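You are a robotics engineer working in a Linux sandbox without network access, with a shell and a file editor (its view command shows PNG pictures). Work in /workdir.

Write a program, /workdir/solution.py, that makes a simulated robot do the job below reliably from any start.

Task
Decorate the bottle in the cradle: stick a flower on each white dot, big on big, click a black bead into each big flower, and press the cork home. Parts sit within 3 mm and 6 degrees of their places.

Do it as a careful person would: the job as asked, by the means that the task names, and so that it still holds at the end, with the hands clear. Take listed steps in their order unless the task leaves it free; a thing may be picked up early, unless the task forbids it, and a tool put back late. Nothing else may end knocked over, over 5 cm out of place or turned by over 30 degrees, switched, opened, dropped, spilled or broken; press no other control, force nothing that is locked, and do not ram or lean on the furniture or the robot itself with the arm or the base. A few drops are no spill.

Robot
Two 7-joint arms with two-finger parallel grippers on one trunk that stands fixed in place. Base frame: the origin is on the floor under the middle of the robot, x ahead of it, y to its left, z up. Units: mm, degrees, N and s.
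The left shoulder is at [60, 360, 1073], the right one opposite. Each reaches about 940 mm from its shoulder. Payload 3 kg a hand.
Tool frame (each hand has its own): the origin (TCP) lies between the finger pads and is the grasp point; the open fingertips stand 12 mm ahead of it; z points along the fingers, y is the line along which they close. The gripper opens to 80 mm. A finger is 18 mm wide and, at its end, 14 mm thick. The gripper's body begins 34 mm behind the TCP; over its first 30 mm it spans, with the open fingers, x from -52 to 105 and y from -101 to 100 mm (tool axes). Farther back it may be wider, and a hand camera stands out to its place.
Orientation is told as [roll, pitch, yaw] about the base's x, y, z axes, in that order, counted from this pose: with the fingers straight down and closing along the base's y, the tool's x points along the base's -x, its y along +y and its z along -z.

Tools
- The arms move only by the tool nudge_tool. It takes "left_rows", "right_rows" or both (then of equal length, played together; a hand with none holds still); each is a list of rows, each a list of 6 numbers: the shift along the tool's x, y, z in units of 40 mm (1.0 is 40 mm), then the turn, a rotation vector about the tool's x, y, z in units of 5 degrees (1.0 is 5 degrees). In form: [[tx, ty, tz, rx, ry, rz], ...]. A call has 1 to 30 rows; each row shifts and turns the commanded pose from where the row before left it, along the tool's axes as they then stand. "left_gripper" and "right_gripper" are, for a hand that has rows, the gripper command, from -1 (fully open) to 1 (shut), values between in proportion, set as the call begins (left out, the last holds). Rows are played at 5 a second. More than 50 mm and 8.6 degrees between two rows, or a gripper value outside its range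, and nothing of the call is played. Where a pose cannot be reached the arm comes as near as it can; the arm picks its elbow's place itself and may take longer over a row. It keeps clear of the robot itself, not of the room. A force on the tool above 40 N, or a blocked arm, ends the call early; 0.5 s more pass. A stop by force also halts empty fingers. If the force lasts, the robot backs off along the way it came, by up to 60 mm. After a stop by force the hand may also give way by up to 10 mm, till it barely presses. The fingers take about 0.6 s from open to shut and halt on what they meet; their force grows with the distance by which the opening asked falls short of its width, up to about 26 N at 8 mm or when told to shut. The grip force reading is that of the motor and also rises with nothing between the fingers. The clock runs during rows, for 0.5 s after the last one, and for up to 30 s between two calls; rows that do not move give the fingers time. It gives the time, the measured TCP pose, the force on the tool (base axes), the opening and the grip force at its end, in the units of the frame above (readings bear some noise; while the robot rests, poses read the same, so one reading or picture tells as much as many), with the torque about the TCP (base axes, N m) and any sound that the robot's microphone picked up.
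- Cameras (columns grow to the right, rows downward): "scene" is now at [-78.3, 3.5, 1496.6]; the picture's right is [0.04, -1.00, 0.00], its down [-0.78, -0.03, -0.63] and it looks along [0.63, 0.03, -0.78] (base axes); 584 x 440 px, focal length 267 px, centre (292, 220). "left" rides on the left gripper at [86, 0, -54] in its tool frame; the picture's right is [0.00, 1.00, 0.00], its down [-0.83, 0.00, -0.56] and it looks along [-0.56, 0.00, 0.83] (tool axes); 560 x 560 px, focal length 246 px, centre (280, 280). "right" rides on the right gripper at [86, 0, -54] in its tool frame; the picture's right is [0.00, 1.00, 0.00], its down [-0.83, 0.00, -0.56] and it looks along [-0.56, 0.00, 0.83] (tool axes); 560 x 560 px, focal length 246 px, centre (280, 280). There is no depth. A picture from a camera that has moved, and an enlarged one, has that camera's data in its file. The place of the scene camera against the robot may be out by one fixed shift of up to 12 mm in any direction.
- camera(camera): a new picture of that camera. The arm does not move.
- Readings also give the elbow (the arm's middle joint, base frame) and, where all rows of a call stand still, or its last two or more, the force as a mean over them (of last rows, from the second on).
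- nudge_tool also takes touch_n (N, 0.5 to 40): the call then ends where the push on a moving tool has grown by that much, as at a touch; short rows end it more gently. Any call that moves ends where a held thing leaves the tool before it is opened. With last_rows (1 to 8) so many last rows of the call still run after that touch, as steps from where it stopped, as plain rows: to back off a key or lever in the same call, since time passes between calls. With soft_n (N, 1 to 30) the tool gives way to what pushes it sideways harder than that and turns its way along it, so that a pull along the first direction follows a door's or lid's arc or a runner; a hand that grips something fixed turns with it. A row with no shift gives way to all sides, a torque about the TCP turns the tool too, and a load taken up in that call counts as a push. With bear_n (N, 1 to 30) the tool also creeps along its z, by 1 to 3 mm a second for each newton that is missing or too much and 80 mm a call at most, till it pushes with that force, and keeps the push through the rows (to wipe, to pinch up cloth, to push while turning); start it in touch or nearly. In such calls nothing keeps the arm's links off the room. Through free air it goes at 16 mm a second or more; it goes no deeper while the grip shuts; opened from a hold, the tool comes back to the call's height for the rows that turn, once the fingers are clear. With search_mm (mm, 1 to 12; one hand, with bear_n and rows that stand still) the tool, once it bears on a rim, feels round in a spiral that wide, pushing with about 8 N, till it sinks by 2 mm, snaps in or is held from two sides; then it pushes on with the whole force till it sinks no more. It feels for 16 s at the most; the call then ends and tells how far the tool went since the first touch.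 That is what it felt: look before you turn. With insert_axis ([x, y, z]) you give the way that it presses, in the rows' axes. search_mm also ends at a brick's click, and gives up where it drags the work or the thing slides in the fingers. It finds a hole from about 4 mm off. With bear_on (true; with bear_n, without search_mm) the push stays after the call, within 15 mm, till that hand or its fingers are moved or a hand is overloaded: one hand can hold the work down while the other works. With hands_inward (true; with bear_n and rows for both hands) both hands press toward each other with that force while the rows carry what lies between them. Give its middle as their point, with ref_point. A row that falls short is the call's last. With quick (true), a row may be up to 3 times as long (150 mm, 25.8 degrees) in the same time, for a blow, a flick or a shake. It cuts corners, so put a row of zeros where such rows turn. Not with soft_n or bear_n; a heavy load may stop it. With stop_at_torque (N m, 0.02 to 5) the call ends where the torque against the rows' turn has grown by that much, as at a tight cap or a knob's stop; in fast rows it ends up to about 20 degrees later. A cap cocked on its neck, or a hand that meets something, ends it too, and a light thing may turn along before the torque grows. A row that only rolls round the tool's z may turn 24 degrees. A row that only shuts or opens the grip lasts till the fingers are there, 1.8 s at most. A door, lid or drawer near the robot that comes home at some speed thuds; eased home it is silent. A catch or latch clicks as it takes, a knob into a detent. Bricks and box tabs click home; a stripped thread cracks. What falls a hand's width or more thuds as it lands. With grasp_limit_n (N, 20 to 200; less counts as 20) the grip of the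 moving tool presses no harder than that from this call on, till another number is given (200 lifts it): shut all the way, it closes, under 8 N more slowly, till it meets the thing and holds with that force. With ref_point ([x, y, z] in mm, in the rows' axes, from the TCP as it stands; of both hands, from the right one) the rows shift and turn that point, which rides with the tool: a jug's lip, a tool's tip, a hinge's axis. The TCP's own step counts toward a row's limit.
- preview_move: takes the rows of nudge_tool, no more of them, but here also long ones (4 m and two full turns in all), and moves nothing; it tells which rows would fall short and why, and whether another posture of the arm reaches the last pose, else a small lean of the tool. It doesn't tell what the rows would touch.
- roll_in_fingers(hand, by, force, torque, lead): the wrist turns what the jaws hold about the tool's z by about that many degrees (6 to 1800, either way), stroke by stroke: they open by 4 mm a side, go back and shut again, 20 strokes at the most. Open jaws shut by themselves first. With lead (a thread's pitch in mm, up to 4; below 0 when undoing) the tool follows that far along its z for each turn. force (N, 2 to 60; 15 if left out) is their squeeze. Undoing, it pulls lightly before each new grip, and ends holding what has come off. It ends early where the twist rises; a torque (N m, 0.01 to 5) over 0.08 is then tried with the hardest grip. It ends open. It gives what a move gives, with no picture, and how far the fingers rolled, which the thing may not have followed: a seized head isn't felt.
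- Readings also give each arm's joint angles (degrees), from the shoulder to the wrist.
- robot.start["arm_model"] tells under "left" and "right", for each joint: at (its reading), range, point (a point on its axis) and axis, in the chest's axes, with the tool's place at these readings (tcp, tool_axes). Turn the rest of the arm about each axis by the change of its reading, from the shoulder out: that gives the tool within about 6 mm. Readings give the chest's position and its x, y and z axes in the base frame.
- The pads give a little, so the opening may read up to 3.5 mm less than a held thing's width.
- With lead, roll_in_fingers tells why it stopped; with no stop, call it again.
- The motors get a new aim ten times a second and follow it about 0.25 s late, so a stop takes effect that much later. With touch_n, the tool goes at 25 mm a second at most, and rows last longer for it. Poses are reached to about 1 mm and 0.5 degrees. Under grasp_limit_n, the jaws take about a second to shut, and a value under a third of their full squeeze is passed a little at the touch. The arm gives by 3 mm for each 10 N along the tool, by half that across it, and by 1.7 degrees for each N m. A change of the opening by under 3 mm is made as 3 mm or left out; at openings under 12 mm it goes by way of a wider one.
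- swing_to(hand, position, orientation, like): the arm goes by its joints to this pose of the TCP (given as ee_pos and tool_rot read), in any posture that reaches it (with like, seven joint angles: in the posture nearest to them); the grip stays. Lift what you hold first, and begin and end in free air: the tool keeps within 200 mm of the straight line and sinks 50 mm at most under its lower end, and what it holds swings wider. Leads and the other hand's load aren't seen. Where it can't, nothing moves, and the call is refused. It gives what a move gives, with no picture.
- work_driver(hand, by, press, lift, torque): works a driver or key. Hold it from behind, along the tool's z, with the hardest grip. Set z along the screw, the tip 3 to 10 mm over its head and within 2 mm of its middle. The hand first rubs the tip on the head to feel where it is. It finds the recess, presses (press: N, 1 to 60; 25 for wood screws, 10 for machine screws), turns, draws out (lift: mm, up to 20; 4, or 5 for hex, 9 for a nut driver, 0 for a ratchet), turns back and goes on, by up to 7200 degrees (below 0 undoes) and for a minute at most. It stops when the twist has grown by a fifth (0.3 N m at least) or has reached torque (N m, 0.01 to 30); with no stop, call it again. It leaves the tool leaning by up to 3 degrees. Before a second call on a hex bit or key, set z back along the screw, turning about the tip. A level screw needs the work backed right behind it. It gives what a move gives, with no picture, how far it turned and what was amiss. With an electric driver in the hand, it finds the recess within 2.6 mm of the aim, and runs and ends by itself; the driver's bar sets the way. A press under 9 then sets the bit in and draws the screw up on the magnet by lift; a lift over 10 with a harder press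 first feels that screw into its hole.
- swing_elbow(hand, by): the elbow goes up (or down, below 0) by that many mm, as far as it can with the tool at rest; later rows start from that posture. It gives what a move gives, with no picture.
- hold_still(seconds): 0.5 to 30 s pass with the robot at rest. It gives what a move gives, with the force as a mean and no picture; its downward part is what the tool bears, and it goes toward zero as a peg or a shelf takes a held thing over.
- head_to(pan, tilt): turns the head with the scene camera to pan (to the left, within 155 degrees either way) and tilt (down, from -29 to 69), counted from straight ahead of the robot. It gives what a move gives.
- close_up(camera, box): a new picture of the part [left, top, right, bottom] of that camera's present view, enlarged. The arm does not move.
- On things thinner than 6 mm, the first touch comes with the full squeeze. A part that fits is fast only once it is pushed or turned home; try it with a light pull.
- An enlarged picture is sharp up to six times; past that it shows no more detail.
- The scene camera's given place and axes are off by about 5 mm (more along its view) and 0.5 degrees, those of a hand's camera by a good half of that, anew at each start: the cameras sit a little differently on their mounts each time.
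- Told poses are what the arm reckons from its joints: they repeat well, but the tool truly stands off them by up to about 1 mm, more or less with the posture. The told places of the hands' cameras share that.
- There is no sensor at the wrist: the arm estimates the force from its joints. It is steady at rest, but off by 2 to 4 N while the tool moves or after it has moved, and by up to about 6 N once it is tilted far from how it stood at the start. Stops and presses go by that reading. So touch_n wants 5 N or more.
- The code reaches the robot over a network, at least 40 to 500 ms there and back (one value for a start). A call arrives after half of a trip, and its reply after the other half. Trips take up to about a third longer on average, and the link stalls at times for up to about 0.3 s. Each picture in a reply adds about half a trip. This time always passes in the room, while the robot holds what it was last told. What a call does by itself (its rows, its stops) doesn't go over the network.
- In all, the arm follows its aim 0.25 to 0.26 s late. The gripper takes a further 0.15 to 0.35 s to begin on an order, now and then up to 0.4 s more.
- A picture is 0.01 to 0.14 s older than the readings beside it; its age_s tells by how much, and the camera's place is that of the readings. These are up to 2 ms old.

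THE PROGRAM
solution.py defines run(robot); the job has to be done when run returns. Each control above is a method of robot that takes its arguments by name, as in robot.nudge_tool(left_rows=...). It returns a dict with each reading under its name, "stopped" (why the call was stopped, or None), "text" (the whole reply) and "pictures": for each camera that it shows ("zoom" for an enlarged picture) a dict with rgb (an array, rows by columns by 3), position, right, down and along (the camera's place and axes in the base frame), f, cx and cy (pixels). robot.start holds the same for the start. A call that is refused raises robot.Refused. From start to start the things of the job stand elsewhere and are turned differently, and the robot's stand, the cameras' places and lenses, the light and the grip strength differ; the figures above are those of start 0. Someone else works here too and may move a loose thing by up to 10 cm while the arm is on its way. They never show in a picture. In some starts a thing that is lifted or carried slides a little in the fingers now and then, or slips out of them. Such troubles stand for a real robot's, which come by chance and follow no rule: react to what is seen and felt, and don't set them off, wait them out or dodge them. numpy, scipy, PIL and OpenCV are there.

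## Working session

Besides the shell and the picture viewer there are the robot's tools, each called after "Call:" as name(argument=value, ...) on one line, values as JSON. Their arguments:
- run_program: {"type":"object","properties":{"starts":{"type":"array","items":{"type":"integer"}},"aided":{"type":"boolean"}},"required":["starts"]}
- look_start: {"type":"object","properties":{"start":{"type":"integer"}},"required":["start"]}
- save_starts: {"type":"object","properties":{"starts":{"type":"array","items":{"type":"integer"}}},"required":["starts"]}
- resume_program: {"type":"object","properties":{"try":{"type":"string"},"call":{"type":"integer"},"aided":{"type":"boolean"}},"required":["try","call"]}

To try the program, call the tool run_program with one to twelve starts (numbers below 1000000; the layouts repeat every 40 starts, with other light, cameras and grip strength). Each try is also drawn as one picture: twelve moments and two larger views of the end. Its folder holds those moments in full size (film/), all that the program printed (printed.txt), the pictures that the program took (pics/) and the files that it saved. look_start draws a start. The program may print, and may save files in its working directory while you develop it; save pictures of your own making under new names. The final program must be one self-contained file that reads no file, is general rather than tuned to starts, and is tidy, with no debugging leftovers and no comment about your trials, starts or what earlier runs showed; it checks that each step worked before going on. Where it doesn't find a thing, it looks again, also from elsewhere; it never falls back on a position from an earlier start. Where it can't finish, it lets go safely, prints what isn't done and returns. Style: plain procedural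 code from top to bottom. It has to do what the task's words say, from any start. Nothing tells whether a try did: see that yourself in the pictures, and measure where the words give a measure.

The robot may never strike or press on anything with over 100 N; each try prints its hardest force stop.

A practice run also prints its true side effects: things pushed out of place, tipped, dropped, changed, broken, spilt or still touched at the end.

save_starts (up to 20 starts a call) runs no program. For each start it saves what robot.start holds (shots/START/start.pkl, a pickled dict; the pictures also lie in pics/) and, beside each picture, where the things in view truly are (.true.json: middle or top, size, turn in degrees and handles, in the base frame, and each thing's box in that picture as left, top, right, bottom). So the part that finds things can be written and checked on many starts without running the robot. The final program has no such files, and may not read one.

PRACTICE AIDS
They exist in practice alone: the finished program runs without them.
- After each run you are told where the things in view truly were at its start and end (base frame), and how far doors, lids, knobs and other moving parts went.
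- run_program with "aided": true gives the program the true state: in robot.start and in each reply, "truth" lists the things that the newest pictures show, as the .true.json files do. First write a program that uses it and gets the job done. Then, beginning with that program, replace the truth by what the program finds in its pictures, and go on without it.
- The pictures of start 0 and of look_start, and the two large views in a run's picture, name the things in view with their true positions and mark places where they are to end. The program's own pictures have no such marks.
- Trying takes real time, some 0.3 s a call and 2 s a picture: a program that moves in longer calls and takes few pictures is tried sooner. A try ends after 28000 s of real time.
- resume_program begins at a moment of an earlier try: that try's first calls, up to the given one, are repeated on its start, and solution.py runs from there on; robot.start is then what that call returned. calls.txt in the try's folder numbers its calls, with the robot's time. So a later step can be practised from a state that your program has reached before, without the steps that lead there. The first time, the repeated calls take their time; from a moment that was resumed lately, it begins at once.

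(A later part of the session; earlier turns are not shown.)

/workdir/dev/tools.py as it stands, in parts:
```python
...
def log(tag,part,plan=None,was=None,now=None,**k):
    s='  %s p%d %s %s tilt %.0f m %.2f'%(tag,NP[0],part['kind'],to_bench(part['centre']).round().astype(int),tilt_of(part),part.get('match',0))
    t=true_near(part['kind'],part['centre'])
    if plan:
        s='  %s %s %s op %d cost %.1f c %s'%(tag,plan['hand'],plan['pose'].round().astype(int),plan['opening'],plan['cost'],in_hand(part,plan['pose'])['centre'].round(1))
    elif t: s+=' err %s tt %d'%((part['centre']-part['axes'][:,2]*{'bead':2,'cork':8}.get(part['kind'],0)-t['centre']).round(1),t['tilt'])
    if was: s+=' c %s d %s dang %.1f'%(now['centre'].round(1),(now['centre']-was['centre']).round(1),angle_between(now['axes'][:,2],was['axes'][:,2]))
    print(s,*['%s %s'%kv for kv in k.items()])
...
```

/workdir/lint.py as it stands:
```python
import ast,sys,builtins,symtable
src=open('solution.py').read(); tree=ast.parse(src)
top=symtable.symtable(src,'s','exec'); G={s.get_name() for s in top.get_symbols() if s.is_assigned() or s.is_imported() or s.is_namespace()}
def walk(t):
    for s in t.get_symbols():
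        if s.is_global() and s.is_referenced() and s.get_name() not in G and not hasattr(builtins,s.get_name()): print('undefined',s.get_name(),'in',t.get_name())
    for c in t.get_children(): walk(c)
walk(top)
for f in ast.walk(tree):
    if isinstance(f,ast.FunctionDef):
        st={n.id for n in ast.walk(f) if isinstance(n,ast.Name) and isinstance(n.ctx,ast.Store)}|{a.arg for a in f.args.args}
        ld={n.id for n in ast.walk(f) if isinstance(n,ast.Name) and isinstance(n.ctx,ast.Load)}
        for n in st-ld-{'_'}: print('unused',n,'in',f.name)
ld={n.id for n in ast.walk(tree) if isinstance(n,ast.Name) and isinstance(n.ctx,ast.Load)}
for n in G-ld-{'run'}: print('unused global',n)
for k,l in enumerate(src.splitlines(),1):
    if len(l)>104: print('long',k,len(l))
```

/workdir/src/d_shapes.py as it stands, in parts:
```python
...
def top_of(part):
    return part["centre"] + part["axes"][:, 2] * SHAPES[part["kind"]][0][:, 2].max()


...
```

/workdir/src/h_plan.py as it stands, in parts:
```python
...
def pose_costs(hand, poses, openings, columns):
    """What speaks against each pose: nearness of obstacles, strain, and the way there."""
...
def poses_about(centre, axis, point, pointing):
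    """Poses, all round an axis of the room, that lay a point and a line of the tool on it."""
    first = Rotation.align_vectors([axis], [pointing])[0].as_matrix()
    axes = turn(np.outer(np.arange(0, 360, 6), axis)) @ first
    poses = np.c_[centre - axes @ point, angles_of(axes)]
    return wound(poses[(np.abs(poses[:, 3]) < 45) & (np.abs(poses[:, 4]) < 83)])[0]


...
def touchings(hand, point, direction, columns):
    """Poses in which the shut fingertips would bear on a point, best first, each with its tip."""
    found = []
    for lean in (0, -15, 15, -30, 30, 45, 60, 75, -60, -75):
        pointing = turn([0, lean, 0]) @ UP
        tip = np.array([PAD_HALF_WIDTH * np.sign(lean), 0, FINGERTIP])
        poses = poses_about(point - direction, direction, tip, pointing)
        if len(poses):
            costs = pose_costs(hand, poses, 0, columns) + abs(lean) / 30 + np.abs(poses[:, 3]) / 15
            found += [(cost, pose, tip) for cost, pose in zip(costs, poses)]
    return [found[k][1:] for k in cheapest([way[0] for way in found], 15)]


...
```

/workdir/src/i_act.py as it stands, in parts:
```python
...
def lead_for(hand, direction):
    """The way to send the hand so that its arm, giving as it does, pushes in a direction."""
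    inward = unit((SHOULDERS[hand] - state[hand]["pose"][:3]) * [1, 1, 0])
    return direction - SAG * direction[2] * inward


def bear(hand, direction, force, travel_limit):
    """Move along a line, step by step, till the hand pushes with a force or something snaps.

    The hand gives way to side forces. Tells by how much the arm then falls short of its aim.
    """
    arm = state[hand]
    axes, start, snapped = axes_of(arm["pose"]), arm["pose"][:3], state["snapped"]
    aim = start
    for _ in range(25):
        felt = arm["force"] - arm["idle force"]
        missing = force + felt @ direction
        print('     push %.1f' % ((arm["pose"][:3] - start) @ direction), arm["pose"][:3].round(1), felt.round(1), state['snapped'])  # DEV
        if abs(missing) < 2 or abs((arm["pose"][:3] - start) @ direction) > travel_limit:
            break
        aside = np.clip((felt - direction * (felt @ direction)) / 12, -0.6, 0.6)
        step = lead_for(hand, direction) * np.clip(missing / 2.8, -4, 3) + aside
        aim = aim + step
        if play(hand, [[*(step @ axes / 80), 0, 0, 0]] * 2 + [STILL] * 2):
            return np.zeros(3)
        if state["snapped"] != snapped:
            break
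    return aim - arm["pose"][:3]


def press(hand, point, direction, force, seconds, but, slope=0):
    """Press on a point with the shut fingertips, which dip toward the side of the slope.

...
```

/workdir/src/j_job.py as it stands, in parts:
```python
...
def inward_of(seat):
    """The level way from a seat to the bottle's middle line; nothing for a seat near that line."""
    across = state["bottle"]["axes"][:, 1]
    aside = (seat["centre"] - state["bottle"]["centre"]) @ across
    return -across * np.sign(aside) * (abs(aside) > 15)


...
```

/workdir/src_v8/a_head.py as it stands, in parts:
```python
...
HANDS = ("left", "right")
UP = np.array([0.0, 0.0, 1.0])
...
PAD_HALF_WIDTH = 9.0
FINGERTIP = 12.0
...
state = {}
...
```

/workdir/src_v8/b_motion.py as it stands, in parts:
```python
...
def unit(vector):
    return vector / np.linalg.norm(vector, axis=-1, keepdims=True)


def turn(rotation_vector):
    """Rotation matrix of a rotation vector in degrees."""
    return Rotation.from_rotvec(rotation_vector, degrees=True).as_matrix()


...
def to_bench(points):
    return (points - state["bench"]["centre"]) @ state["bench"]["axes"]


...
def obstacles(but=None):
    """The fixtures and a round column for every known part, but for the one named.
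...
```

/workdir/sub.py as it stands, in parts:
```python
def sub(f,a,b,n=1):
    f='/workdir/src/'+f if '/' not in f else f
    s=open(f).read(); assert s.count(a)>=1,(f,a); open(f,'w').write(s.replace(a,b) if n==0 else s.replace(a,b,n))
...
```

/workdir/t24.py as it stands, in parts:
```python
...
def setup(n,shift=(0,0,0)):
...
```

```bash
cd /workdir; d=runs/053_start111; cat $d/out.txt | cut -c1-200; sed -n 612,790p $d/log.txt | cut -c1-200
```

```text
left felt 790.9 bench [850.   57.7 790.9]
right felt 791.9 bench [850.3  59.1 791.8]
! fill: the flower did not get down to its dot
! fill: the flower did not get down to its dot
! fill: the flower did not stay on the middle of its dot
off big [3.2 0.3] by False home 0 after own
slid small [ 0.1 -0.2] by [-0.8 -0.4] home 1 after own
slid small [ 1.  -0.6] by [ 0.9 -0.4] home 1 after own
off small [ 1.8 -2.2] by [ 0.8 -1.6] home 1 after own
slid small [-0.9 -1.8] by [-0.9 -0.3] home 1 after cork
slid small [-0.  -1.4] by [-1.1 -0.1] home 1 after cork
off small [-0.8 -2.6] by [ 0.1 -0.8] home 1 after own
off small [ 0.7 -2.7] by [ 0.2 -2.6] home 1 after own
closer small 0.00
gone small 0.00
! fill: no loose small flower was found
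! fill: no loose small flower was found
! fill: no loose small flower was found
! fill: no loose small flower was found
! fill: no loose small flower was found
off small [-0.7 -2.2] by [-0.4 -1.2] home 1 after own
HOME 1110111111 tries [1, 1, 1, 12, 9, 2, 2, 2, 2, 1] real 2721
FINAL bi 0.9 z26 t0, bi 0.9 z26 t0, bi 1.5 z26 t0, sm 179.6 z-27 t180, sm 1.2 z26 t0, sm 0.9 z26 t0, be 0.9 z34 t0, be 1.5 z34 t0, be 0.9 z34 t0, cork [-105.    0.    0.] t90 y180
! tilt_test: it found no way there; nothing moved
Traceback (most recent call last):
  File "solution.py", line 1928, in attempt
    step(*things)
    ~~~~^^^^^^^^^
  File "solution.py", line 2114, in tilt_test
    robot.swing_to(hand=h,position=shifted(pose(0),UP*220)[:3].tolist(),orientation=pose(0)[3:].tolist(),like=robot_like); note(robot.hold_still(seconds=0.5))
    ~~~~~~~~~~~~~~^^^^^^^^^^^^^^^^^^^^^^^^^^^^^^^^^^^^^^^^^^^^^^^^^^^^^^^^^^^^^^^^^^^^^^^^^^^^^^^^^^^^^^^^^^^^^^^^^^^^^^^
Refused: it found no way there; nothing moved
     push 0.0 [848.  161.9 796.4] [-0.4 15.8  1.5] True
     push 0.0 [848.  161.9 796.4] [ 1.2 11.9  0.5] True
   parked right [ 16 -58 -29 151 -25  84   2]
  check p173 [ 7.2 -1.6  0. ] yaw 0.0 misfit 0.66 paint 1.00 left [   9   46   19   78  -42   35 -131]
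   TRUE bottle [0.5 0.5 0.1] tilt 90 yaw 0.0
   seat p173 big [-14 -21  26] tilt 2 m 0.75 err [-0.8 -0.7 -0.4] tt 0 off [0.1 0.9]
   seat p173 big [ 0 21 26] tilt 0 m 0.86 err [-0.1 -0.5 -0.1] tt 0 off [-0.1 -1.3]
   seat p173 big [32 -8 26] tilt 1 m 0.75 err [-0.2 -0.5 -0.1] tt 0 off [-0.   0.6]
   seat p173 small [46 25 26] tilt 2 m 0.65 err [-0.5 -0.7  0.2] tt 0 off [-0.9 -1.8]
# slid small [-0.9 -1.8] by [-0.9 -0.3] home 1 after cork
   seat p173 small [ 67 -28  26] tilt 2 m 0.47 err [-1.1 -0.5  0.1] tt 0 off [-0.  -1.4]
# slid small [-0.  -1.4] by [-1.1 -0.1] home 1 after cork
   seat p173 small [80  8 26] tilt 2 m 0.48 err [ 0.  -1.   0.2] tt 0 off [0.4 0.8]
   seat p173 bead [ 0 21 36] tilt 0 m 0.85 err [-0.1 -0.5 -0.6] tt 0 off [-0.1  0.1]
   seat p173 bead [32 -8 35] tilt 1 m 0.71 err [-0.3 -0.7 -0.6] tt 0 off [0.1 0. ]
   seat p173 bead [-14 -21  35] tilt 1 m 0.70 err [-1.  -0.6 -0.9] tt 0 off [-0.  -0.4]
   seat p173 cork [-111    0    0] tilt 90 m 0.64 err [-0.7 -1.  -0.1] tt 90 off [-9.  -0.1]
SEAT small [47. 27. 22.] try 2 t 1697
    x left None [ 817   58  952    0   30 -180] [870   4 852   2 -37 -13] [   9   46   19   78  -42   35 -131] left hand would fall short: row 2, 3, 4, 5, 6, 7 (row 2: the arm is stretched; short by 2
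    x left 0 [ 817   58  952    0   30 -180] [870   4 852   2 -37 -13] [   9   46   19   78  -42   35 -131] left hand would fall short: row 2, 3, 4, 5, 6, 7, 8, 9, 10 (row 2: the arm is stretched; sho
   press pose [869.7   4.  837.7   1.9 -37.2 -13. ]
     push 0.0 [871.    3.5 841.4] [0. 0. 0.] False
     push 3.1 [870.2   4.4 838.3] [-0.1 -0.4 -0.3] False
     push 4.7 [869.3   4.2 836.8] [-0.3 -0.6  2.2] False
     push 4.7 [869.    4.2 836.8] [ 0.4 -0.9  5.3] False
     push 4.7 [868.6   4.4 836.8] [ 2.7 -0.7  8.4] False
     push 4.8 [868.6   4.3 836.7] [ 1.1  0.5 13.2] False
     push 5.0 [868.4   4.4 836.6] [ 3.2  0.5 15.8] False
     push 5.0 [868.4   4.4 836.6] [ 2.9  0.8 17.2] False
     push 5.0 [868.3   4.4 836.6] [ 2.2  1.2 18.5] False
   give [ -3.    1.2 -15. ] reached [868.3   4.3 836.6] [ 1.9  1.3 18.6]
   pressed 0.1
    x left None [869   5 852   2 -37 -13] [ 820   40  952    0   30 -160] [28 70 -8 54 -9 22 23] left hand would fall short: row 3, 4, 5, 6, 7, 8 (row 3: the arm is stretched; short by 3.0 mm and 5.0 
    x left 0 [869   5 852   2 -37 -13] [ 820   40  952    0   30 -160] [28 70 -8 54 -9 22 23] left hand would fall short: row 2, 3, 4, 5, 6, 7, 8, 9, 10 (row 2: the arm is stretched; short by 2.0 mm a
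  check p174 [ 0.1 -0.1  0. ] yaw 0.0 misfit 0.64 paint 1.00 left [  17   50   13   68  -42   48 -111]
   TRUE bottle [ 0.4 -0.4  0.1] tilt 90 yaw 0.0
   seat p174 big [-14 -21  26] tilt 2 m 0.78 err [-0.9 -0.8 -0.4] tt 0 off [0.1 1. ]
   seat p174 big [ 0 21 26] tilt 0 m 0.85 err [-0.2 -0.6 -0.1] tt 0 off [-0.1 -1.3]
   seat p174 big [32 -8 26] tilt 1 m 0.73 err [-0.3 -0.6 -0.1] tt 0 off [-0.   0.6]
   seat p174 small [46 24 26] tilt 2 m 0.69 err [-0.4 -0.9  0.2] tt 0 off [-0.8 -2.6]
# off small [-0.8 -2.6] by [ 0.1 -0.8] home 1 after own
   seat p174 small [ 67 -28  26] tilt 2 m 0.44 err [ 0.  -0.7  0.1] tt 0 off [ 0.1 -1.2]
   seat p174 small [80  8 26] tilt 2 m 0.48 err [-0.1 -1.2  0.2] tt 0 off [0.5 0.8]
   seat p174 bead [ 0 21 36] tilt 0 m 0.85 err [-0.1 -0.5 -0.6] tt 0 off [-0.1  0.1]
   seat p174 bead [32 -8 35] tilt 2 m 0.71 err [-0.4 -0.8 -0.6] tt 0 off [0.1 0. ]
   seat p174 bead [-14 -21  35] tilt 1 m 0.77 err [-1.  -0.7 -0.9] tt 0 off [-0.  -0.2]
   seat p174 cork [-111    0    0] tilt 90 m 0.65 err [-0.7 -1.2 -0.1] tt 90 off [-8.9  0. ]
SEAT small [47. 27. 22.] try 3 t 1741
  plan left [ 870    4  828    0   45 -198] op 23 cost 7.6 c [-6.5 -0.6  9.4]
  hover p176 small [46 24 26] tilt 2 m 0.87 err [-0.7 -0.1 -0.2] tt 0
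   at grip [ 0.3  0.1  0.2  0.3 -0.2  0.2]
  held p177 small [39  1 49] tilt 2 m 0.67 err [ 0.1  0.5 -0.4] tt 1 c [-6.8  0.   9.5] d [0.1 0.  0.1] dang 2.4
   dot [0. 0. 0.] 6.0 1.0
  contact p179 small [47 26 27] tilt 0 m 0.79 err [-0.3  0.2 -0.6] tt 2 off [-0.1  0.  -0.3 -0.   0.4 -0.3] miss [ 0.2 -0.1 -0. ]
  released p180 small [48 26 26] tilt 0 m 0.86 err [ 0.  -0.1  0.4] tt 0 miss [ 0.5 -0.4 -0. ]
  check p181 [-0.1 -0.3  0. ] yaw -0.1 misfit 0.65 paint 1.00 left [  -2   48   31   80  -41   30 -156]
   TRUE bottle [ 0.6 -0.2  0.1] tilt 90 yaw 0.0
   seat p181 big [-14 -21  26] tilt 2 m 0.71 err [-0.   0.5 -0.4] tt 0 off [0.1 1. ]
   seat p181 big [ 0 21 26] tilt 0 m 0.88 err [-0.4 -0.4 -0.1] tt 0 off [-0.1 -1.3]
   seat p181 big [32 -8 26] tilt 1 m 0.77 err [-0.5 -0.4 -0.1] tt 0 off [-0.1  0.6]
   seat p181 small [48 26 26] tilt 0 m 0.68 err [-0.2 -0.1  0.4] tt 0 off [ 0.5 -0.1]
   seat p181 small [ 67 -28  26] tilt 2 m 0.49 err [-0.4 -0.3  0.1] tt 0 off [-0.1 -1.3]
   seat p181 small [79  8 26] tilt 2 m 0.59 err [-0.4 -0.8  0.2] tt 0 off [0.3 0.8]
   seat p181 bead [ 0 21 36] tilt 0 m 0.85 err [-0.4 -0.4 -0.6] tt 0 off [-0.1  0.1]
   seat p181 bead [32 -8 35] tilt 2 m 0.79 err [-0.7 -0.5 -0.6] tt 0 off [0.1 0. ]
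   seat p181 bead [-14 -22  35] tilt 1 m 0.74 err [-0.2  0.6 -0.9] tt 0 off [-0.1 -0.2]
   seat p181 cork [-111    0    0] tilt 90 m 0.64 err [-0.7 -0.  -0.1] tt 90 off [-8.9  0. ]
SEAT small [47. 26. 22.] try 4 t 1776
    x left None [ 819   61  952    0   30 -200] [871   2 852   3 -37 -20] [  -2   48   31   80  -41   30 -156] left hand would fall short: row 3, 4, 5, 6, 7 (row 3: the arm is stretched; short by 12.0
    x left 0 [ 819   61  952    0   30 -200] [871   2 852   3 -37 -20] [  -2   48   31   80  -41   30 -156] left hand would fall short: row 2, 3, 4, 5, 6, 7, 8, 9, 10, 11, 12 (row 2: the arm is stretc
   press pose [871.    2.4 837.9   2.9 -37.  -19.6]
     push 0.0 [872.9   1.9 841.2] [0. 0. 0.] False
     push 2.7 [872.1   2.2 838.5] [-0.4  1.4 -0.1] False
     push 3.7 [870.5   2.4 837.6] [-0.1  0.5  2. ] False
     push 4.8 [870.4   2.4 836.6] [-0.5  0.7  4.4] False
     push 4.9 [870.    2.6 836.5] [-0.2  1.   7.5] False
     push 4.7 [869.5   2.1 836.7] [ 0.5  0.7 11.7] False
     push 4.8 [869.    2.2 836.6] [ 0.2 -0.1 15. ] False
     push 4.9 [869.    2.2 836.5] [-0.3  0.4 17.1] False
     push 5.3 [868.4   2.5 836.2] [ 0.8  0.7 18.7] False
   give [ -2.4   2.  -15.7] reached [868.2   2.5 836.4] [ 0.   0.4 18.4]
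   pressed 0.5
    x left None [871   2 852   3 -37 -20] [ 819   40  952    0   30 -160] [ 25  70  -3  53 -11  21  15] left hand would fall short: row 3, 4, 5, 6, 7, 8 (row 3: the arm is stretched; short by 4.0 mm a
    x left 0 [871   2 852   3 -37 -20] [ 819   40  952    0   30 -160] [ 25  70  -3  53 -11  21  15] left hand would fall short: row 2, 3, 4, 5, 6, 7, 8, 9, 10 (row 2: the arm is stretched; short by 2
  check p182 [ 0.3 -0.5  0. ] yaw -0.1 misfit 0.61 paint 1.00 left [  16   50   15   68  -44   49 -110]
   TRUE bottle [ 0.2 -0.   0.1] tilt 90 yaw 0.0
   seat p182 big [-14 -22  26] tilt 2 m 0.76 err [-0.2 -1.  -0.4] tt 0 off [0.1 0.9]
   seat p182 big [ 0 21 26] tilt 0 m 0.87 err [-0.5 -0.8 -0.1] tt 0 off [-0.1 -1.3]
   seat p182 big [32 -8 26] tilt 1 m 0.73 err [-0.7 -0.9 -0.2] tt 0 off [-0.   0.6]
   seat p182 small [48 23 26] tilt 0 m 0.67 err [ 0.  -0.7  0.4] tt 0 off [ 0.7 -2.7]
# off small [ 0.7 -2.7] by [ 0.2 -2.6] home 1 after own
   seat p182 small [ 67 -28  26] tilt 2 m 0.44 err [-0.6 -0.9  0.1] tt 0 off [ 0.  -1.3]
   seat p182 small [80  8 26] tilt 2 m 0.49 err [ 0.4 -1.4  0.2] tt 0 off [0.4 0.8]
   seat p182 bead [ 0 21 36] tilt 1 m 0.85 err [-0.5 -0.8 -0.6] tt 0 off [-0.2  0.1]
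   seat p182 bead [32 -8 35] tilt 2 m 0.75 err [-0.9 -1.  -0.6] tt 0 off [ 0.1 -0. ]
   seat p182 bead [-14 -22  35] tilt 1 m 0.73 err [-0.4 -0.9 -0.9] tt 0 off [-0.  -0.3]
   seat p182 cork [-111    0    0] tilt 90 m 0.64 err [-0.9 -0.4 -0.1] tt 90 off [-8.9 -0.1]
SEAT small [48. 26. 22.] try 5 t 1818
  plan right [870   2 828   0  45 179] op 23 cost 11.6 c [-6.4 -0.   9.3]
   parked left [-28 -49   3 152   2  78 -26]
  hover p184 small [48 23 25] tilt 0 m 0.87 err [0.3 0.6 0.1] tt 0
   at grip [ 0.2 -0.3  0.7  0.   0.1  0.1]
  held p185 small [54 -1 49] tilt 3 m 0.81 err [-0.6  1.2 -0.4] tt 1 c [-7.3  0.4  9.3] d [-0.2  0.4 -0.3] dang 2.4
   dot [-0.2 -0.4  0. ] 6.0 1.0
  contact p187 small [48 26 26] tilt 0 m 0.74 err [-0.   1.3  0.3] tt 3 off [ 0.9  0.4 -0.7  0.1  0.1  0.6] miss [ 0.9  0.3 -0. ]
  released p188 small [48 26 26] tilt 1 m 0.77 err [-0.1  1.4  1.3] tt 0 miss [ 0.9  0.4 -0. ]
  check p189 [ 0.8 -0.3  0. ] yaw 0.1 misfit 0.67 paint 1.00 right [  19   54   14   63  -25   35 -159]
   TRUE bottle [ 1.1 -0.4 -0.8] tilt 90 yaw 0.0
   seat p189 big [-13 -22  26] tilt 2 m 0.70 err [0.1 0.8 0.4] tt 0 off [0.2 0.9]
   seat p189 big [ 1 21 26] tilt 0 m 0.86 err [-0.2  1.1  0.7] tt 0 off [-0.  -1.3]
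   seat p189 big [33 -8 26] tilt 1 m 0.73 err [-0.2  1.   0.7] tt 0 off [0.  0.5]
   seat p189 small [48 26 26] tilt 1 m 0.66 err [0.2 1.2 1.3] tt 0 off [-0.2 -0.1]
   seat p189 small [ 68 -28  26] tilt 3 m 0.48 err [-0.1  0.2  1. ] tt 0 off [-0.1 -1.4]
   seat p189 small [80  8 26] tilt 2 m 0.53 err [1.1 0.6 1.1] tt 0 off [0.4 0.7]
   seat p189 bead [ 1 21 36] tilt 1 m 0.85 err [-0.2  1.1  0.3] tt 0 off [-0.1 -0. ]
   seat p189 bead [33 -8 35] tilt 2 m 0.84 err [-0.3  1.   0.3] tt 0 off [-0.  0.]
   seat p189 bead [-13 -22  35] tilt 2 m 0.71 err [-0.1  0.9 -0. ] tt 0 off [ 0.  -0.4]
   seat p189 cork [-110   -1    0] tilt 91 m 0.63 err [-0.8  0.3  0.8] tt 90 off [-8.7  0. ]
SEAT small [48. 27. 22.] try 6 t 1866
    x right None [820  42 954   0  30 200] [868   4 852   0 -52   0] [  19   54   14   63  -25   35 -159] right hand would fall short: row 2, 3, 4, 5, 6, 7 (row 2: the arm is stretched; short by 11.0 
    x right 0 [820  42 954   0  30 200] [868   4 852   0 -52   0] [  19   54   14   63  -25   35 -159] right hand would fall short: row 2, 3, 4, 5, 6, 7, 8, 9, 10, 11, 12, 13 (row 2: the arm is stretc
   press pose [867.7   4.2 838.2   0.  -52.4   0. ]
     push 0.0 [868.6   4.9 842. ] [0. 0. 0.] False
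     push 3.5 [868.    4.5 838.5] [-1.2  0.1  0.1] False
     push 4.7 [867.2   4.2 837.4] [-1.4  0.4  3.2] False
     push 4.9 [866.    4.9 837.3] [-1.3  0.9  5.8] False
     push 5.0 [865.1   5.7 837.2] [-1.2 -0.3 10.2] False
     push 5.2 [863.8   5.4 837.1] [-1.1  0.  14.6] False
     push 6.3 [862.6   6.4 836.1] [-1.6  0.1 17.1] False
     push 9.7 [861.2   5.4 832.8] [-4.7  0.9 14.9] False
     push 10.3 [861.6   5.2 832.1] [-2.3  1.1 17.5] False
     push 10.5 [861.6   5.2 831.9] [ 0.5  1.8 17.2] False
     push 10.5 [861.6   5.1 831.9] [ 0.2  1.5 18.5] False
   give [ -1.5  -2.2 -11.7] reached [861.6   5.1 831.8] [ 0.1  1.6 18.5]
   pressed 5.4
    x right None [868   4 853   0 -52   0] [820  41 953   0  30 200] [ 46  76 -39  59   2   8  47] right hand would fall short: row 4, 5, 6, 7, 8, 9, 10 (row 4: the arm is stretched; short by 3.0 mm a
    x right 0 [868   4 853   0 -52   0] [820  41 953   0  30 200] [ 46  76 -39  59   2   8  47] right hand would fall short: row 3, 4, 5, 6, 7, 8, 9, 10, 11, 12, 13, 14 (row 3: the arm is stretched; s
  check p190 [ 0.8 -0.4  0. ] yaw 0.2 misfit 0.59 paint 1.00 right [  18   54   15   64  -26   35 -158]
   TRUE bottle [ 1.1 -0.3 -0.8] tilt 90 yaw 0.0
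   seat p190 big [-13 -22  26] tilt 2 m 0.74 err [0.  0.7 0.4] tt 0 off [0.3 1. ]
   seat p190 big [ 1 21 26] tilt 0 m 0.81 err [-0.3  1.   0.7] tt 0 off [-0.  -1.3]
   seat p190 big [33 -8 26] tilt 1 m 0.72 err [-0.3  1.   0.7] tt 0 off [0.  0.6]
# closer small 0.00
   seat p191 small [48 26 26] tilt 1 m 0.00 err [ 34.1 -13.9   1.3] tt 0 off [-0.2 -0.1]
a small flower has left its place
# gone small 0.00
   seat p192 small [ 68 -28  26] tilt 3 m 0.51 err [0.1 0.  1. ] tt 0 off [-0.1 -1.2]
   seat p192 small [80  8 26] tilt 3 m 0.52 err [1.  0.5 1.1] tt 0 off [0.5 0.8]
   seat p192 bead [ 1 21 36] tilt 1 m 0.85 err [-0.3  1.   0.3] tt 0 off [0. 0.]
   seat p192 bead [33 -8 35] tilt 2 m 0.79 err [-0.4  0.8  0.2] tt 0 off [ 0.1 -0. ]
   seat p192 bead [-13 -22  35] tilt 2 m 0.72 err [-0.2  0.8 -0. ] tt 0 off [ 0.1 -0.3]
   seat p192 cork [-110   -1    0] tilt 91 m 0.65 err [-0.9  0.1  0.8] tt 90 off [-8.5  0.1]
SEAT small [48. 26. 22.] try 7 t 1927
   parked right [ -9 -50 -11 152  -9  78 -15]
   parked left [ -5 -51 -15 152 -12  78 -12]
   parked right [ -3 -51 -16 152 -13  79 -11]
   parked left [ 21 -60 -33 150 -28  86   5]
   parked right [  4 -54 -22 152 -18  80  -6]
   parked left [ 45 -77 -43 147 -43 102  23]
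swing left [ 45 -77 -43 147 -43 102  23] away False
   swung left [-24 -49   0 152   0  77 -24] [ 330.  480. 1130.    0.    0.    0.]
    x right None [ 813  -47  880    0   30 -100] [882 -35 867   0  45 200] [23 57 -7 63 42 52 95] right hand would fall short: row 3, 4, 5, 6, 7, 8, 9, 10, 11, 12, 13, 14, 15 (row 3: the arm is stretc
    x right 0 [ 813  -47  880    0   30 -100] [882 -35 867   0  45 200] [23 57 -7 63 42 52 95] right hand would fall short: row 3, 4, 5, 6, 7, 8, 9, 10, 11, 12, 13, 14, 15, 16, 17 (row 3: joint 7 at i
no loose small flower was found
# ! fill: no loose small flower was found
   parked right [-17 -49  -6 152  -4  78 -20]
  check p230 [ 0.7 -0.4  0. ] yaw 0.2 misfit 0.58 paint 1.00 right [  13   56   24   63  -36   37 -154]
   TRUE bottle [ 1.2 -0.3 -0.8] tilt 90 yaw 0.0
   seat p230 big [-13 -22  26] tilt 2 m 0.72 err [0.1 0.8 0.4] tt 0 off [0.2 1. ]
   seat p230 big [ 1 21 26] tilt 0 m 0.85 err [-0.3  1.1  0.7] tt 0 off [ 0.  -1.4]
   seat p230 big [33 -8 26] tilt 1 m 0.71 err [-0.2  1.1  0.7] tt 0 off [0.  0.6]
   seat p230 small [ 68 -28  26] tilt 3 m 0.48 err [0.2 0.3 1. ] tt 0 off [-0.2 -1.1]
   seat p230 small [80  8 26] tilt 3 m 0.48 err [1.1 0.7 1.1] tt 0 off [0.4 0.8]
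   seat p230 bead [ 1 21 36] tilt 1 m 0.85 err [-0.3  1.2  0.3] tt 0 off [ 0. -0.]
   seat p230 bead [33 -8 35] tilt 3 m 0.78 err [-0.4  0.9  0.2] tt 0 off [ 0.1 -0. ]
   seat p230 bead [-13 -22  35] tilt 2 m 0.71 err [-0.2  0.9 -0. ] tt 0 off [ 0.1 -0.3]
   seat p230 cork [-110   -1    0] tilt 91 m 0.64 err [-0.9  0.2  0.8] tt 90 off [-8.5  0. ]
SEAT small [48. 26. 22.] try 8 t 2066
   parked right [-16 -51  -6 152  -5  78 -18]
```

```bash
cd /workdir; cat > t31.py <<'EOF'
import re,glob,sys,numpy as np
def nums(s): return [float(x) for x in re.findall(r'-?\d+\.?\d*(?:e[+-]\d+)?',s)]
rows=[]
for d in sorted(sum([glob.glob('runs/%s_*'%r) for r in sys.argv[1:]],[])):
    try: L=open(d+'/log.txt').read().split('\n')
    except: continue
    seat=None;cur=None
    for l in L:
        if l.startswith('SEAT'): seat=l.split()[1], nums(l.split('try')[0])[:2]
        elif 'press pose' in l: cur=dict(pose=nums(l),P=[],F=[],seat=seat,d=d)
        elif l.strip().startswith('push') and cur is not None:
            n=nums(l); cur['P'].append(n[1:4]); cur['F'].append(n[4:7])
        elif l.strip().startswith('give') and cur is not None:
            n=nums(l); cur['give']=n[:3]; cur['reached']=n[3:6]; cur['f']=n[6:9]
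            if cur['seat'] and cur['seat'][0] in('big','small'): rows.append(cur)
            cur=None
out=[]
for r in rows:
    P=np.array(r['P']);F=np.array(r['F'])
    k=np.argmax(F[:,2]>1.5)
    drift=(np.array(r['reached'])-P[k])[:2]
    first=(P[k]-r['pose'][:3])[:2]
    out.append((np.linalg.norm(drift),r['d'][5:],r['seat'],np.round(r['pose']),drift.round(1),first.round(1),np.round(r['f'],1),np.round(r['give'],1), np.abs(F[:,:2]).max().round(1)))
dr=np.array([o[0] for o in out])
print(len(out),np.percentile(dr,[50,75,90,95,99]))
for o in sorted(out,key=lambda o:-o[0])[:25]: print('%.1f'%o[0],*o[1:])
pit=np.array([o[3][4] for o in out])
for lo,hi in [(-90,-40),(-40,-20),(-20,-5),(-5,5),(5,20),(20,40),(40,90)]:
    m=(pit>=lo)&(pit<hi)
    if m.any(): print(lo,hi,m.sum(),dr[m].mean().round(2),dr[m].max().round(2), np.mean([o[8] for o,k in zip(out,m) if k]).round(1))
EOF
python3 t31.py 051 052 053
```

```text
252 [0.31622777 0.4472136  0.71970991 0.96206756 2.04606471]
5.7 053_start111 ('small', [48.0, 27.0]) [868.   4. 838.   0. -52.   0.] [-5.6  0.9] [-0.5  0. ] [ 0.1  1.6 18.5] [ -1.5  -2.2 -11.7] 4.7
3.0 053_start111 ('small', [48.0, 26.0]) [868.  11. 838.  -2. -52.  14.] [-2.9  0.9] [-1.7  0.1] [-0.5  0.2 18.4] [  0.   -2.3 -11.7] 0.7
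2.3 053_start111 ('small', [47.0, 26.0]) [871.   2. 838.   3. -37. -20.] [-2.3  0.1] [-0.5  0. ] [ 0.   0.4 18.4] [ -2.4   2.  -15.7] 1.4
1.8 053_start104 ('big', [32.0, -8.0]) [ 693.  175.  835.    0.   -0. -102.] [0.  1.8] [ 0.4 -0.7] [ 0.1  2.4 19.9] [ -2.7   0.5 -10.2] 1.8
1.5 053_start111 ('big', [0.0, 22.0]) [ 870.   58.  848.    0.   37. -180.] [-1.5 -0.2] [-0.4  0.4] [ 2.7  0.1 18.9] [ -2.8   1.  -15.1] 4.2
1.3 053_start92 ('big', [32.0, -8.0]) [682. -58. 835.   0.  -0. -30.] [-1.3  0.3] [1.1 0. ] [-0.2 -0.3 20.1] [ -2.4  -1.7 -11.1] 1.5
1.1 051_start25 ('big', [-1.0, 24.0]) [ 608.  -14.  845.   -0.    7. -137.] [-1.1  0.3] [ 0.5 -0.7] [ 1.2  2.3 18.7] [ -2.2   2.1 -10.7] 3.5
1.1 051_start25 ('small', [47.0, 28.0]) [642. -47. 835.   0.  -7.  43.] [ 0.  -1.1] [0.  0.1] [ 0.3 -1.5 19.9] [ -3.7  -1.  -11.5] 2.0
1.1 053_start92 ('big', [32.0, -8.0]) [ 683.  -58.  846.    0.   -0. -156.] [-0.4  1. ] [ 0.  -0.8] [ 0.7 -1.  19.6] [ -2.6   1.9 -12.8] 1.3
1.0 052_start27 ('big', [33.0, -8.0]) [693. -25. 835.   0.  -0. 138.] [ 0.2 -1. ] [-0.2 -0.1] [ 1.1 -1.3 18.5] [ -2.9  -0.7 -11. ] 2.4
1.0 053_start111 ('small', [47.0, 27.0]) [870.   4. 838.   2. -37. -13.] [-1.   0.1] [-0.4  0.2] [ 1.9  1.3 18.6] [ -3.    1.2 -15. ] 3.2
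1.0 053_start119 ('big', [32.0, -9.0]) [ 790. -123.  848.    0.  -45.  -42.] [-0.6  0.8] [ 0.5 -0.8] [ 1.6 -1.  19.7] [ -1.7   0.7 -12.5] 3.8
1.0 053_start96 ('small', [68.0, -26.0]) [ 729. -109.  834.   -0.   -7.  180.] [0.4 0.9] [0. 0.] [-0.9  2.6 18.8] [ -2.8  -1.3 -11.4] 2.4
0.9 052_start29 ('big', [0.0, 23.0]) [645.  93. 845.   0.  -7.  42.] [-0.8 -0.5] [0.3 0.1] [ 1.2 -0.3 18.5] [ -2.8   1.5 -10.5] 1.6
0.9 051_start26 ('big', [32.0, -8.0]) [648. -93. 846.   0.  -0. -24.] [-0.9  0.2] [-0.1 -0.5] [-1.1  0.2 20. ] [ -2.1  -1.1 -11.2] 1.8
0.9 052_start35 ('small', [48.0, 26.0]) [ 720.  -39.  834.   -0.    7. -180.] [-0.9  0.2] [-0.1 -0.3] [ 3.1  0.2 18.5] [ -3.6   1.5 -13.6] 3.8
0.9 052_start38 ('big', [32.0, -8.0]) [541.  84. 835.   0.  -0. 120.] [-0.5  0.7] [-0.6  0.5] [-0.7  1.3 18.8] [ -1.2  -1.5 -11.4] 1.6
0.9 051_start23 ('small', [67.0, -26.0]) [530.  -8. 835.   0.  -7. 180.] [0.8 0.3] [0.3 0. ] [ 0.7  1.8 17.3] [-2.  -1.9 -8.4] 2.2
0.9 053_start93 ('small', [47.0, 27.0]) [ 645.   95.  835.   -0.    7. -138.] [-0.8 -0.3] [-0.6  0.4] [-0.1  0.7 19.8] [ -2.8   0.3 -10.5] 2.8
0.8 053_start111 ('big', [0.0, 23.0]) [ 868.   58.  838.    0.   37. -180.] [-0.8 -0.1] [0.  0.3] [ 1.5  1.  19.3] [ -1.9   1.8 -14.1] 5.4
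0.8 053_start119 ('small', [48.0, 26.0]) [ 822. -139.  835.    0.    7.  181.] [-0.8 -0.1] [-0.9 -0.5] [ 1.5 -0.5 18.2] [ -2.   -1.4 -12.8] 1.7
0.8 053_start111 ('small', [68.0, -27.0]) [829. -15. 838.  -1.  23. 186.] [-0.8  0. ] [ 0.3 -0.1] [-0.7  0.1 19.3] [ -1.5  -1.6 -14.1] 1.9
0.8 053_start104 ('small', [80.0, 7.0]) [713. 132. 837.   0.  15. 222.] [-0.7 -0.3] [-0.5 -0.5] [ 1.6  1.4 18.8] [ -2.1  -1.3 -14.7] 3.2
0.8 051_start26 ('small', [47.0, 27.0]) [679. -82. 835.   0.  -7.  42.] [-0.7 -0.3] [-0.3 -0.8] [ 1.6  1.9 18.2] [ -2.4  -0.9 -10.2] 2.1
0.7 053_start118 ('small', [48.0, 27.0]) [573.  94. 835.   0.  -7.  43.] [-0.2 -0.7] [-0.1 -0.3] [ 1.5 -1.2 19.7] [ -1.8  -2.4 -11.4] 2.4
-90 -40 3 3.24 5.67 3.1
-40 -20 2 1.65 2.3 2.3
-20 -5 84 0.32 1.1 2.2
-5 5 69 0.36 1.8 1.8
5 20 80 0.34 1.14 2.5
20 40 14 0.56 1.51 2.9
```

```bash
cd /workdir; cat t24.py | head -60; cat t30.py | head -40; cat mk.sh mkfinal.sh
```

```text
import pickle,re,glob,sys,json,numpy as np
src=''.join(open(f).read() for f in sorted(glob.glob('src/[a-j]_*.py')))
exec(src)
class R: pass
DOTS=[('big',-14.3,-21.6),('big',-0.3,23.3),('big',31.8,-7.5),('small',46.6,27.3),('small',66.6,-25.7),('small',79.1,8.4)]
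def setup(n,shift=(0,0,0)):
    r=R(); r.start=pickle.load(open('shots/%d/start.pkl'%n,'rb')); state['robot']=r
    T=[json.load(open(f)) for f in glob.glob('shots/%d/pics/*.true.json'%n)]
    T=sum([t['things'] if isinstance(t,dict) else t for t in T],[])
    b=[t for t in T if t['name']=='stem-painted bottle'][0]
    bench={'kind':'bottle','centre':np.array(b['centre'])+shift,'axes':turn(UP*(b['yaw']-90))}
    state.update(bench=bench,bottle=bench,loose=[],tried=[],hands=list(HANDS))
    for h in HANDS: state[h]={'pose':np.array(PARKED[h],float),'held':None}
    seats=[{'kind':k,'centre':from_bench([u,v,22]),'axes':np.eye(3),'hands':list(HANDS),'part':{'kind':k,'centre':from_bench([u,v,26.5]),'axes':np.eye(3),'sure':9,'match':1}} for k,u,v in DOTS]
    beads=[{'kind':'bead','under':s,'hands':list(HANDS),'axes':np.eye(3),'centre':s['centre']+UP*9,'part':None} for s in seats[:3]]
    beads.sort(key=lambda seat: -to_bench(seat["centre"])[1])
    state['seats']=seats+beads
    return bench,beads
if __name__=='__main__':
  for n in map(int,sys.argv[1:]):
    bench,beads=setup(n)
    out=[]
    for seat in beads:
        way=unit((SHOULDERS['left']-from_bench([-60,-100,-16]))*[1,1,0])
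        part={'kind':'bead','centre':from_bench([-60,-100,-16.2]),'axes':np.c_[UP,np.cross(way,UP),way],'sure':9,'match':1}
        state['loose']=[part]
        P=plans(part,seat)
        out.append(' '.join('%s%d:%.1f'%(p['hand'][0],p['pose'][4],p['cost']) for p in P[:3]) or 'NONE')
        seat['part']={'kind':'bead','centre':seat['centre']+UP*3.9,'axes':np.eye(3),'sure':9,'match':1}
    print(n,bench['centre'].round(),round(np.degrees(np.arctan2(*bench['axes'][1::-1,0]))),' | '.join(out),flush=True)
from t24 import *
rng=np.random.default_rng(0)
seen=set()
for n in range(40):
    try: bench,beads=setup(n)
    except IndexError: print(n,'no bottle'); continue
    key=tuple((bench['centre']/8).round())+(round(bench['axes'][0,0],1),)
    if key in seen: continue
    seen.add(key)
    out=[]
    for i,seat in enumerate(beads):
        others=[{'kind':'bead','centre':from_bench([rng.uniform(-200,-50),rng.uniform(-130,-20)*(1 if rng.random()<.7 else -0.5),-16.2]),'axes':turn([90,0,0]),'sure':9} for _ in range(2-i)]
        for hand in HANDS:
            state['loose']=list(others)
            spot=free_spot(hand,None)
            held={'kind':'bead','centre':np.array([0,0,7.3]),'axes':turn([0,rng.choice([85,-85,95,-95]),0])}
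            state[hand]['pose']=np.r_[from_bench([rng.uniform(-200,250),-100,20]),0,0,rng.uniform(-180,90)]
            poses,costs=layings(hand,held)
            way=unit(in_room(held,poses[np.argmin(costs)])['axes'][:,2]*[1,1,0])
            state[hand]['pose']=np.array(PARKED[hand],float)
            dev=angle_between(way,(SHOULDERS[hand]-spot)*[1,1,0])
            part={'kind':'bead','centre':spot+UP*5.8,'axes':np.c_[UP,np.cross(way,UP),way],'sure':9,'match':1}
            state['loose']=others+[part]
            P=plans(part,seat); tag=''
            if not P:
                for o in beads[i+1:]:
                    P=P or plans(part,o); tag='v'
            out.append('%s(%d,%d)%d%s'%(hand[0],*to_bench(spot)[:2].round(),dev,tag+P[0]['hand'][0] if P else 'NONE'))
        seat['part']={'kind':'bead','centre':seat['centre']+UP*3.9,'axes':np.eye(3),'sure':9,'match':1}
    print(n,bench['centre'][:2].round(),round(np.degrees(np.arctan2(*bench['axes'][1::-1,0]))),' '.join(out),flush=True)
#!/bin/bash
cd /workdir; cat src/[a-j]_*.py dev/tools.py dev/$1.py > solution.py; python3 -m pyflakes solution.py 2>/dev/null; python3 -m py_compile solution.py
#!/bin/bash
cd /workdir; cat src/[a-j]_*.py | grep -v '# DEV$' | python3 -c "
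import sys; print(sys.stdin.read().rstrip())" > solution.py; python3 lint.py; python3 -m py_compile solution.py; grep -n "DEV\|say(\|log(\|dump(\|truth\|WHY" solution.py | grep -v "np.log("; wc solution.py
```

```bash
cd /workdir; cat > t32.py <<'EOF'
from t24 import *
for n in map(int,sys.argv[1:]):
    bench,beads=setup(n)
    print(n,bench['centre'].round())
    for withbeads in (0,1):
      for b in beads: b['part']={'kind':'bead','centre':b['centre']+UP*3.9,'axes':np.eye(3),'sure':9,'match':1} if withbeads else None
      for seat in state['seats'][:6]:
        part=next((o['part'] for o in beads if o['under'] is seat),None) or seat['part']
        inward=inward_of(seat); point=top_of(part)+3.5*inward*(part is seat['part']); direction=unit(-UP-0.13*inward)
        out=[]
        for hand in HANDS:
            state[hand]['pose']=np.r_[bench['centre'][:2]-[30,0],952,0,30,-180 if hand=='left' else 180]
            s=hand[0]+':'
            for lean in (0,-15,15,-30,30,-38,-45,45,-52,60):
                pointing = turn([0, lean, 0]) @ UP
                tip = np.array([PAD_HALF_WIDTH * np.sign(lean), 0, FINGERTIP])
                poses = poses_about(point - direction, direction, tip, pointing)
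                costs = pose_costs(hand, poses, 0, obstacles(part)) + abs(lean) / 30 + np.abs(poses[:, 3]) / 15
                if np.isfinite(costs).any(): s+=' %d:%.1f'%(lean,costs.min())
            out.append(s)
        print('  ',seat['kind'],to_bench(seat['centre'])[:2].round(),*out)
EOF
python3 t32.py 31 39
```

```text
31 [850.  57. 791.]
   big [-14. -22.] l: -30:1.5 30:1.7 -38:1.7 -45:1.9 45:2.1 -52:2.1 60:2.8 r: -45:2.7 45:2.7 -52:2.8 60:3.0
   big [-0. 23.] l: -30:1.6 30:1.8 -38:1.9 -45:2.1 45:2.2 -52:2.7 r:
   big [32. -8.] l: -30:1.6 30:1.7 -38:1.8 -45:2.0 45:2.1 -52:2.2 r: -30:2.1 30:2.1 -38:2.0 -45:2.1 45:2.2 -52:2.4
   small [47. 27.] l: -30:2.4 30:2.4 -38:2.3 -45:2.5 45:2.5 r: 30:3.3 -38:2.7 -45:2.8 45:2.7 -52:4.3
   small [ 67. -26.] l: -30:2.1 30:2.2 -38:1.9 -45:2.1 45:2.2 -52:2.3 60:2.7 r: -30:1.8 30:2.0 -38:1.8 -45:2.0 45:2.2 -52:2.2 60:2.7
   small [79.  8.] l: -38:2.3 -45:2.4 45:2.4 -52:2.6 r: -30:1.9 30:1.9 -38:1.9 -45:2.1 45:2.2 -52:2.4
   big [-14. -22.] l: -30:1.5 30:1.7 -38:1.7 -45:1.9 45:2.1 -52:2.1 60:2.8 r: -38:3.0 -45:2.6 45:2.6 -52:2.6 60:2.9
   big [-0. 23.] l: -30:1.7 30:1.8 -38:1.9 -45:2.1 45:2.2 -52:2.4 r:
   big [32. -8.] l: -30:1.6 30:1.7 -38:1.7 -45:2.0 45:2.1 -52:2.2 60:2.9 r: -30:2.0 30:2.0 -38:1.9 -45:2.1 45:2.2 -52:2.4 60:2.9
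   small [47. 27.] l: -30:2.4 30:2.4 -38:2.3 -45:2.5 45:2.5 r: 30:3.3 -38:2.7 -45:2.8 45:2.7 -52:4.3
   small [ 67. -26.] l: -30:2.1 30:2.2 -38:1.9 -45:2.1 45:2.2 -52:2.3 60:2.7 r: -30:1.8 30:2.0 -38:1.8 -45:2.0 45:2.2 -52:2.2 60:2.7
   small [79.  8.] l: -38:2.3 -45:2.4 45:2.4 -52:2.6 r: -30:1.9 30:1.9 -38:1.9 -45:2.1 45:2.2 -52:2.4
39 [800. -93. 791.]
   big [-14. -22.] l: -30:1.9 30:2.0 -38:1.9 -45:2.0 45:2.2 -52:2.2 60:2.7 r: -15:1.0 15:1.2 -30:1.3 30:1.5 -38:1.6 -45:1.8 45:2.1 -52:2.1 60:3.4
   big [-0. 23.] l: -30:2.5 30:2.4 -38:2.4 -45:2.5 45:2.5 -52:3.0 r: 0:0.7 -15:0.9 15:1.1 -30:1.3 30:1.6 -38:1.6 -45:1.9 45:2.4 -52:2.5
   big [32. -8.] l: -30:2.7 30:2.5 -38:2.1 -45:2.2 45:2.3 -52:2.5 r: 0:0.6 -15:0.9 15:1.0 -30:1.3 30:1.5 -38:1.6 -45:1.8 45:2.0 -52:2.1
   small [47. 27.] l: r: 0:0.6 -15:0.9 15:1.1 -30:1.3 30:1.6 -38:1.6 -45:1.9 45:2.5 -52:3.3
   small [ 67. -26.] l: -45:2.9 45:2.9 -52:2.9 60:3.1 r: 0:0.7 -15:0.9 15:1.1 -30:1.3 30:1.5 -38:1.6 -45:1.9 45:2.2 -52:2.1 60:3.4
   small [79.  8.] l: r: 0:0.6 -15:0.9 15:1.0 -30:1.3 30:1.5 -38:1.6 -45:1.8 45:2.0 -52:2.1
   big [-14. -22.] l: -30:1.8 30:1.9 -38:1.8 -45:2.0 45:2.2 -52:2.2 60:2.7 r: 0:2.0 -15:0.9 15:1.1 -30:1.3 30:1.5 -38:1.6 -45:1.8 45:2.1 -52:2.1 60:3.3
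   big [-0. 23.] l: -30:2.6 30:2.5 -38:2.4 -45:2.5 45:2.5 -52:2.7 r: 0:0.8 -15:0.9 15:1.1 -30:1.3 30:1.6 -38:1.6 -45:1.9 45:2.3 -52:2.1
   big [32. -8.] l: -30:2.5 30:2.4 -38:2.1 -45:2.2 45:2.2 -52:2.4 60:2.9 r: 0:0.6 -15:0.9 15:1.0 -30:1.3 30:1.5 -38:1.6 -45:1.8 45:2.0 -52:2.0 60:2.8
   small [47. 27.] l: r: 0:0.6 -15:0.9 15:1.1 -30:1.3 30:1.6 -38:1.6 -45:1.9 45:2.5 -52:3.3
   small [ 67. -26.] l: -45:2.9 45:2.9 -52:2.9 60:3.1 r: 0:0.7 -15:0.9 15:1.1 -30:1.3 30:1.5 -38:1.6 -45:1.9 45:2.2 -52:2.1 60:3.4
   small [79.  8.] l: r: 0:0.6 -15:0.9 15:1.0 -30:1.3 30:1.5 -38:1.6 -45:1.8 45:2.0 -52:2.1
```

```bash
cd /workdir; cp -r src src_v9; cat > e1.py <<'EOF'
from sub import *
sub('src/h_plan.py','''    for lean in (0, -15, 15, -30, 30, 45, 60, 75, -60, -75):
''','''    for lean in (0, -15, 15, -30, 30, -40, 45, 60, 75, -60, -75):
''')
sub('src/h_plan.py','''            costs = pose_costs(hand, poses, 0, columns) + abs(lean) / 30 + np.abs(poses[:, 3]) / 15
''','''            costs = pose_costs(hand, poses, 0, columns) + abs(lean) / 30 + np.abs(poses[:, 3]) / 15
            costs += 0.8 * (lean > 20) * abs(direction[2])
''')
sub('src/i_act.py','''    aim = start
    for _ in range(25):''','''    aim, lead = start, lead_for(hand, direction)
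    for _ in range(25):''')
sub('src/i_act.py','''        step = lead_for(hand, direction) * np.clip(missing / 2.8, -4, 3) + aside
        aim = aim + step
''','''        before, depth = arm["pose"][:3], np.clip(missing / 2.8, -4, 3)
        step = lead * depth + aside
        aim = aim + step
''')
sub('src/i_act.py','''        if state["snapped"] != snapped:
            break
    return aim''','''        if state["snapped"] != snapped:
            break
        skid = (arm["pose"][:3] - before - aside) * [1, 1, 0]
        if direction[2] < -0.9 and felt[2] > 1.8 and depth > 2 and np.linalg.norm(skid) > 0.7:
            lead = lead - 0.7 * skid / depth
            print('     skid', skid.round(1))  # DEV
    return aim''')
sub('src/i_act.py','''    The hand gives way to side forces. Tells by how much the arm then falls short of its aim.
''','''    The hand gives way to side forces, and steers against a skid on what it presses down.
    Tells by how much the arm then falls short of its aim.
''')
EOF
PYTHONPATH=/workdir python3 e1.py; ./mkfinal.sh; ./mk.sh ex23
```

```text
 2005 11383 90632 solution.py
```

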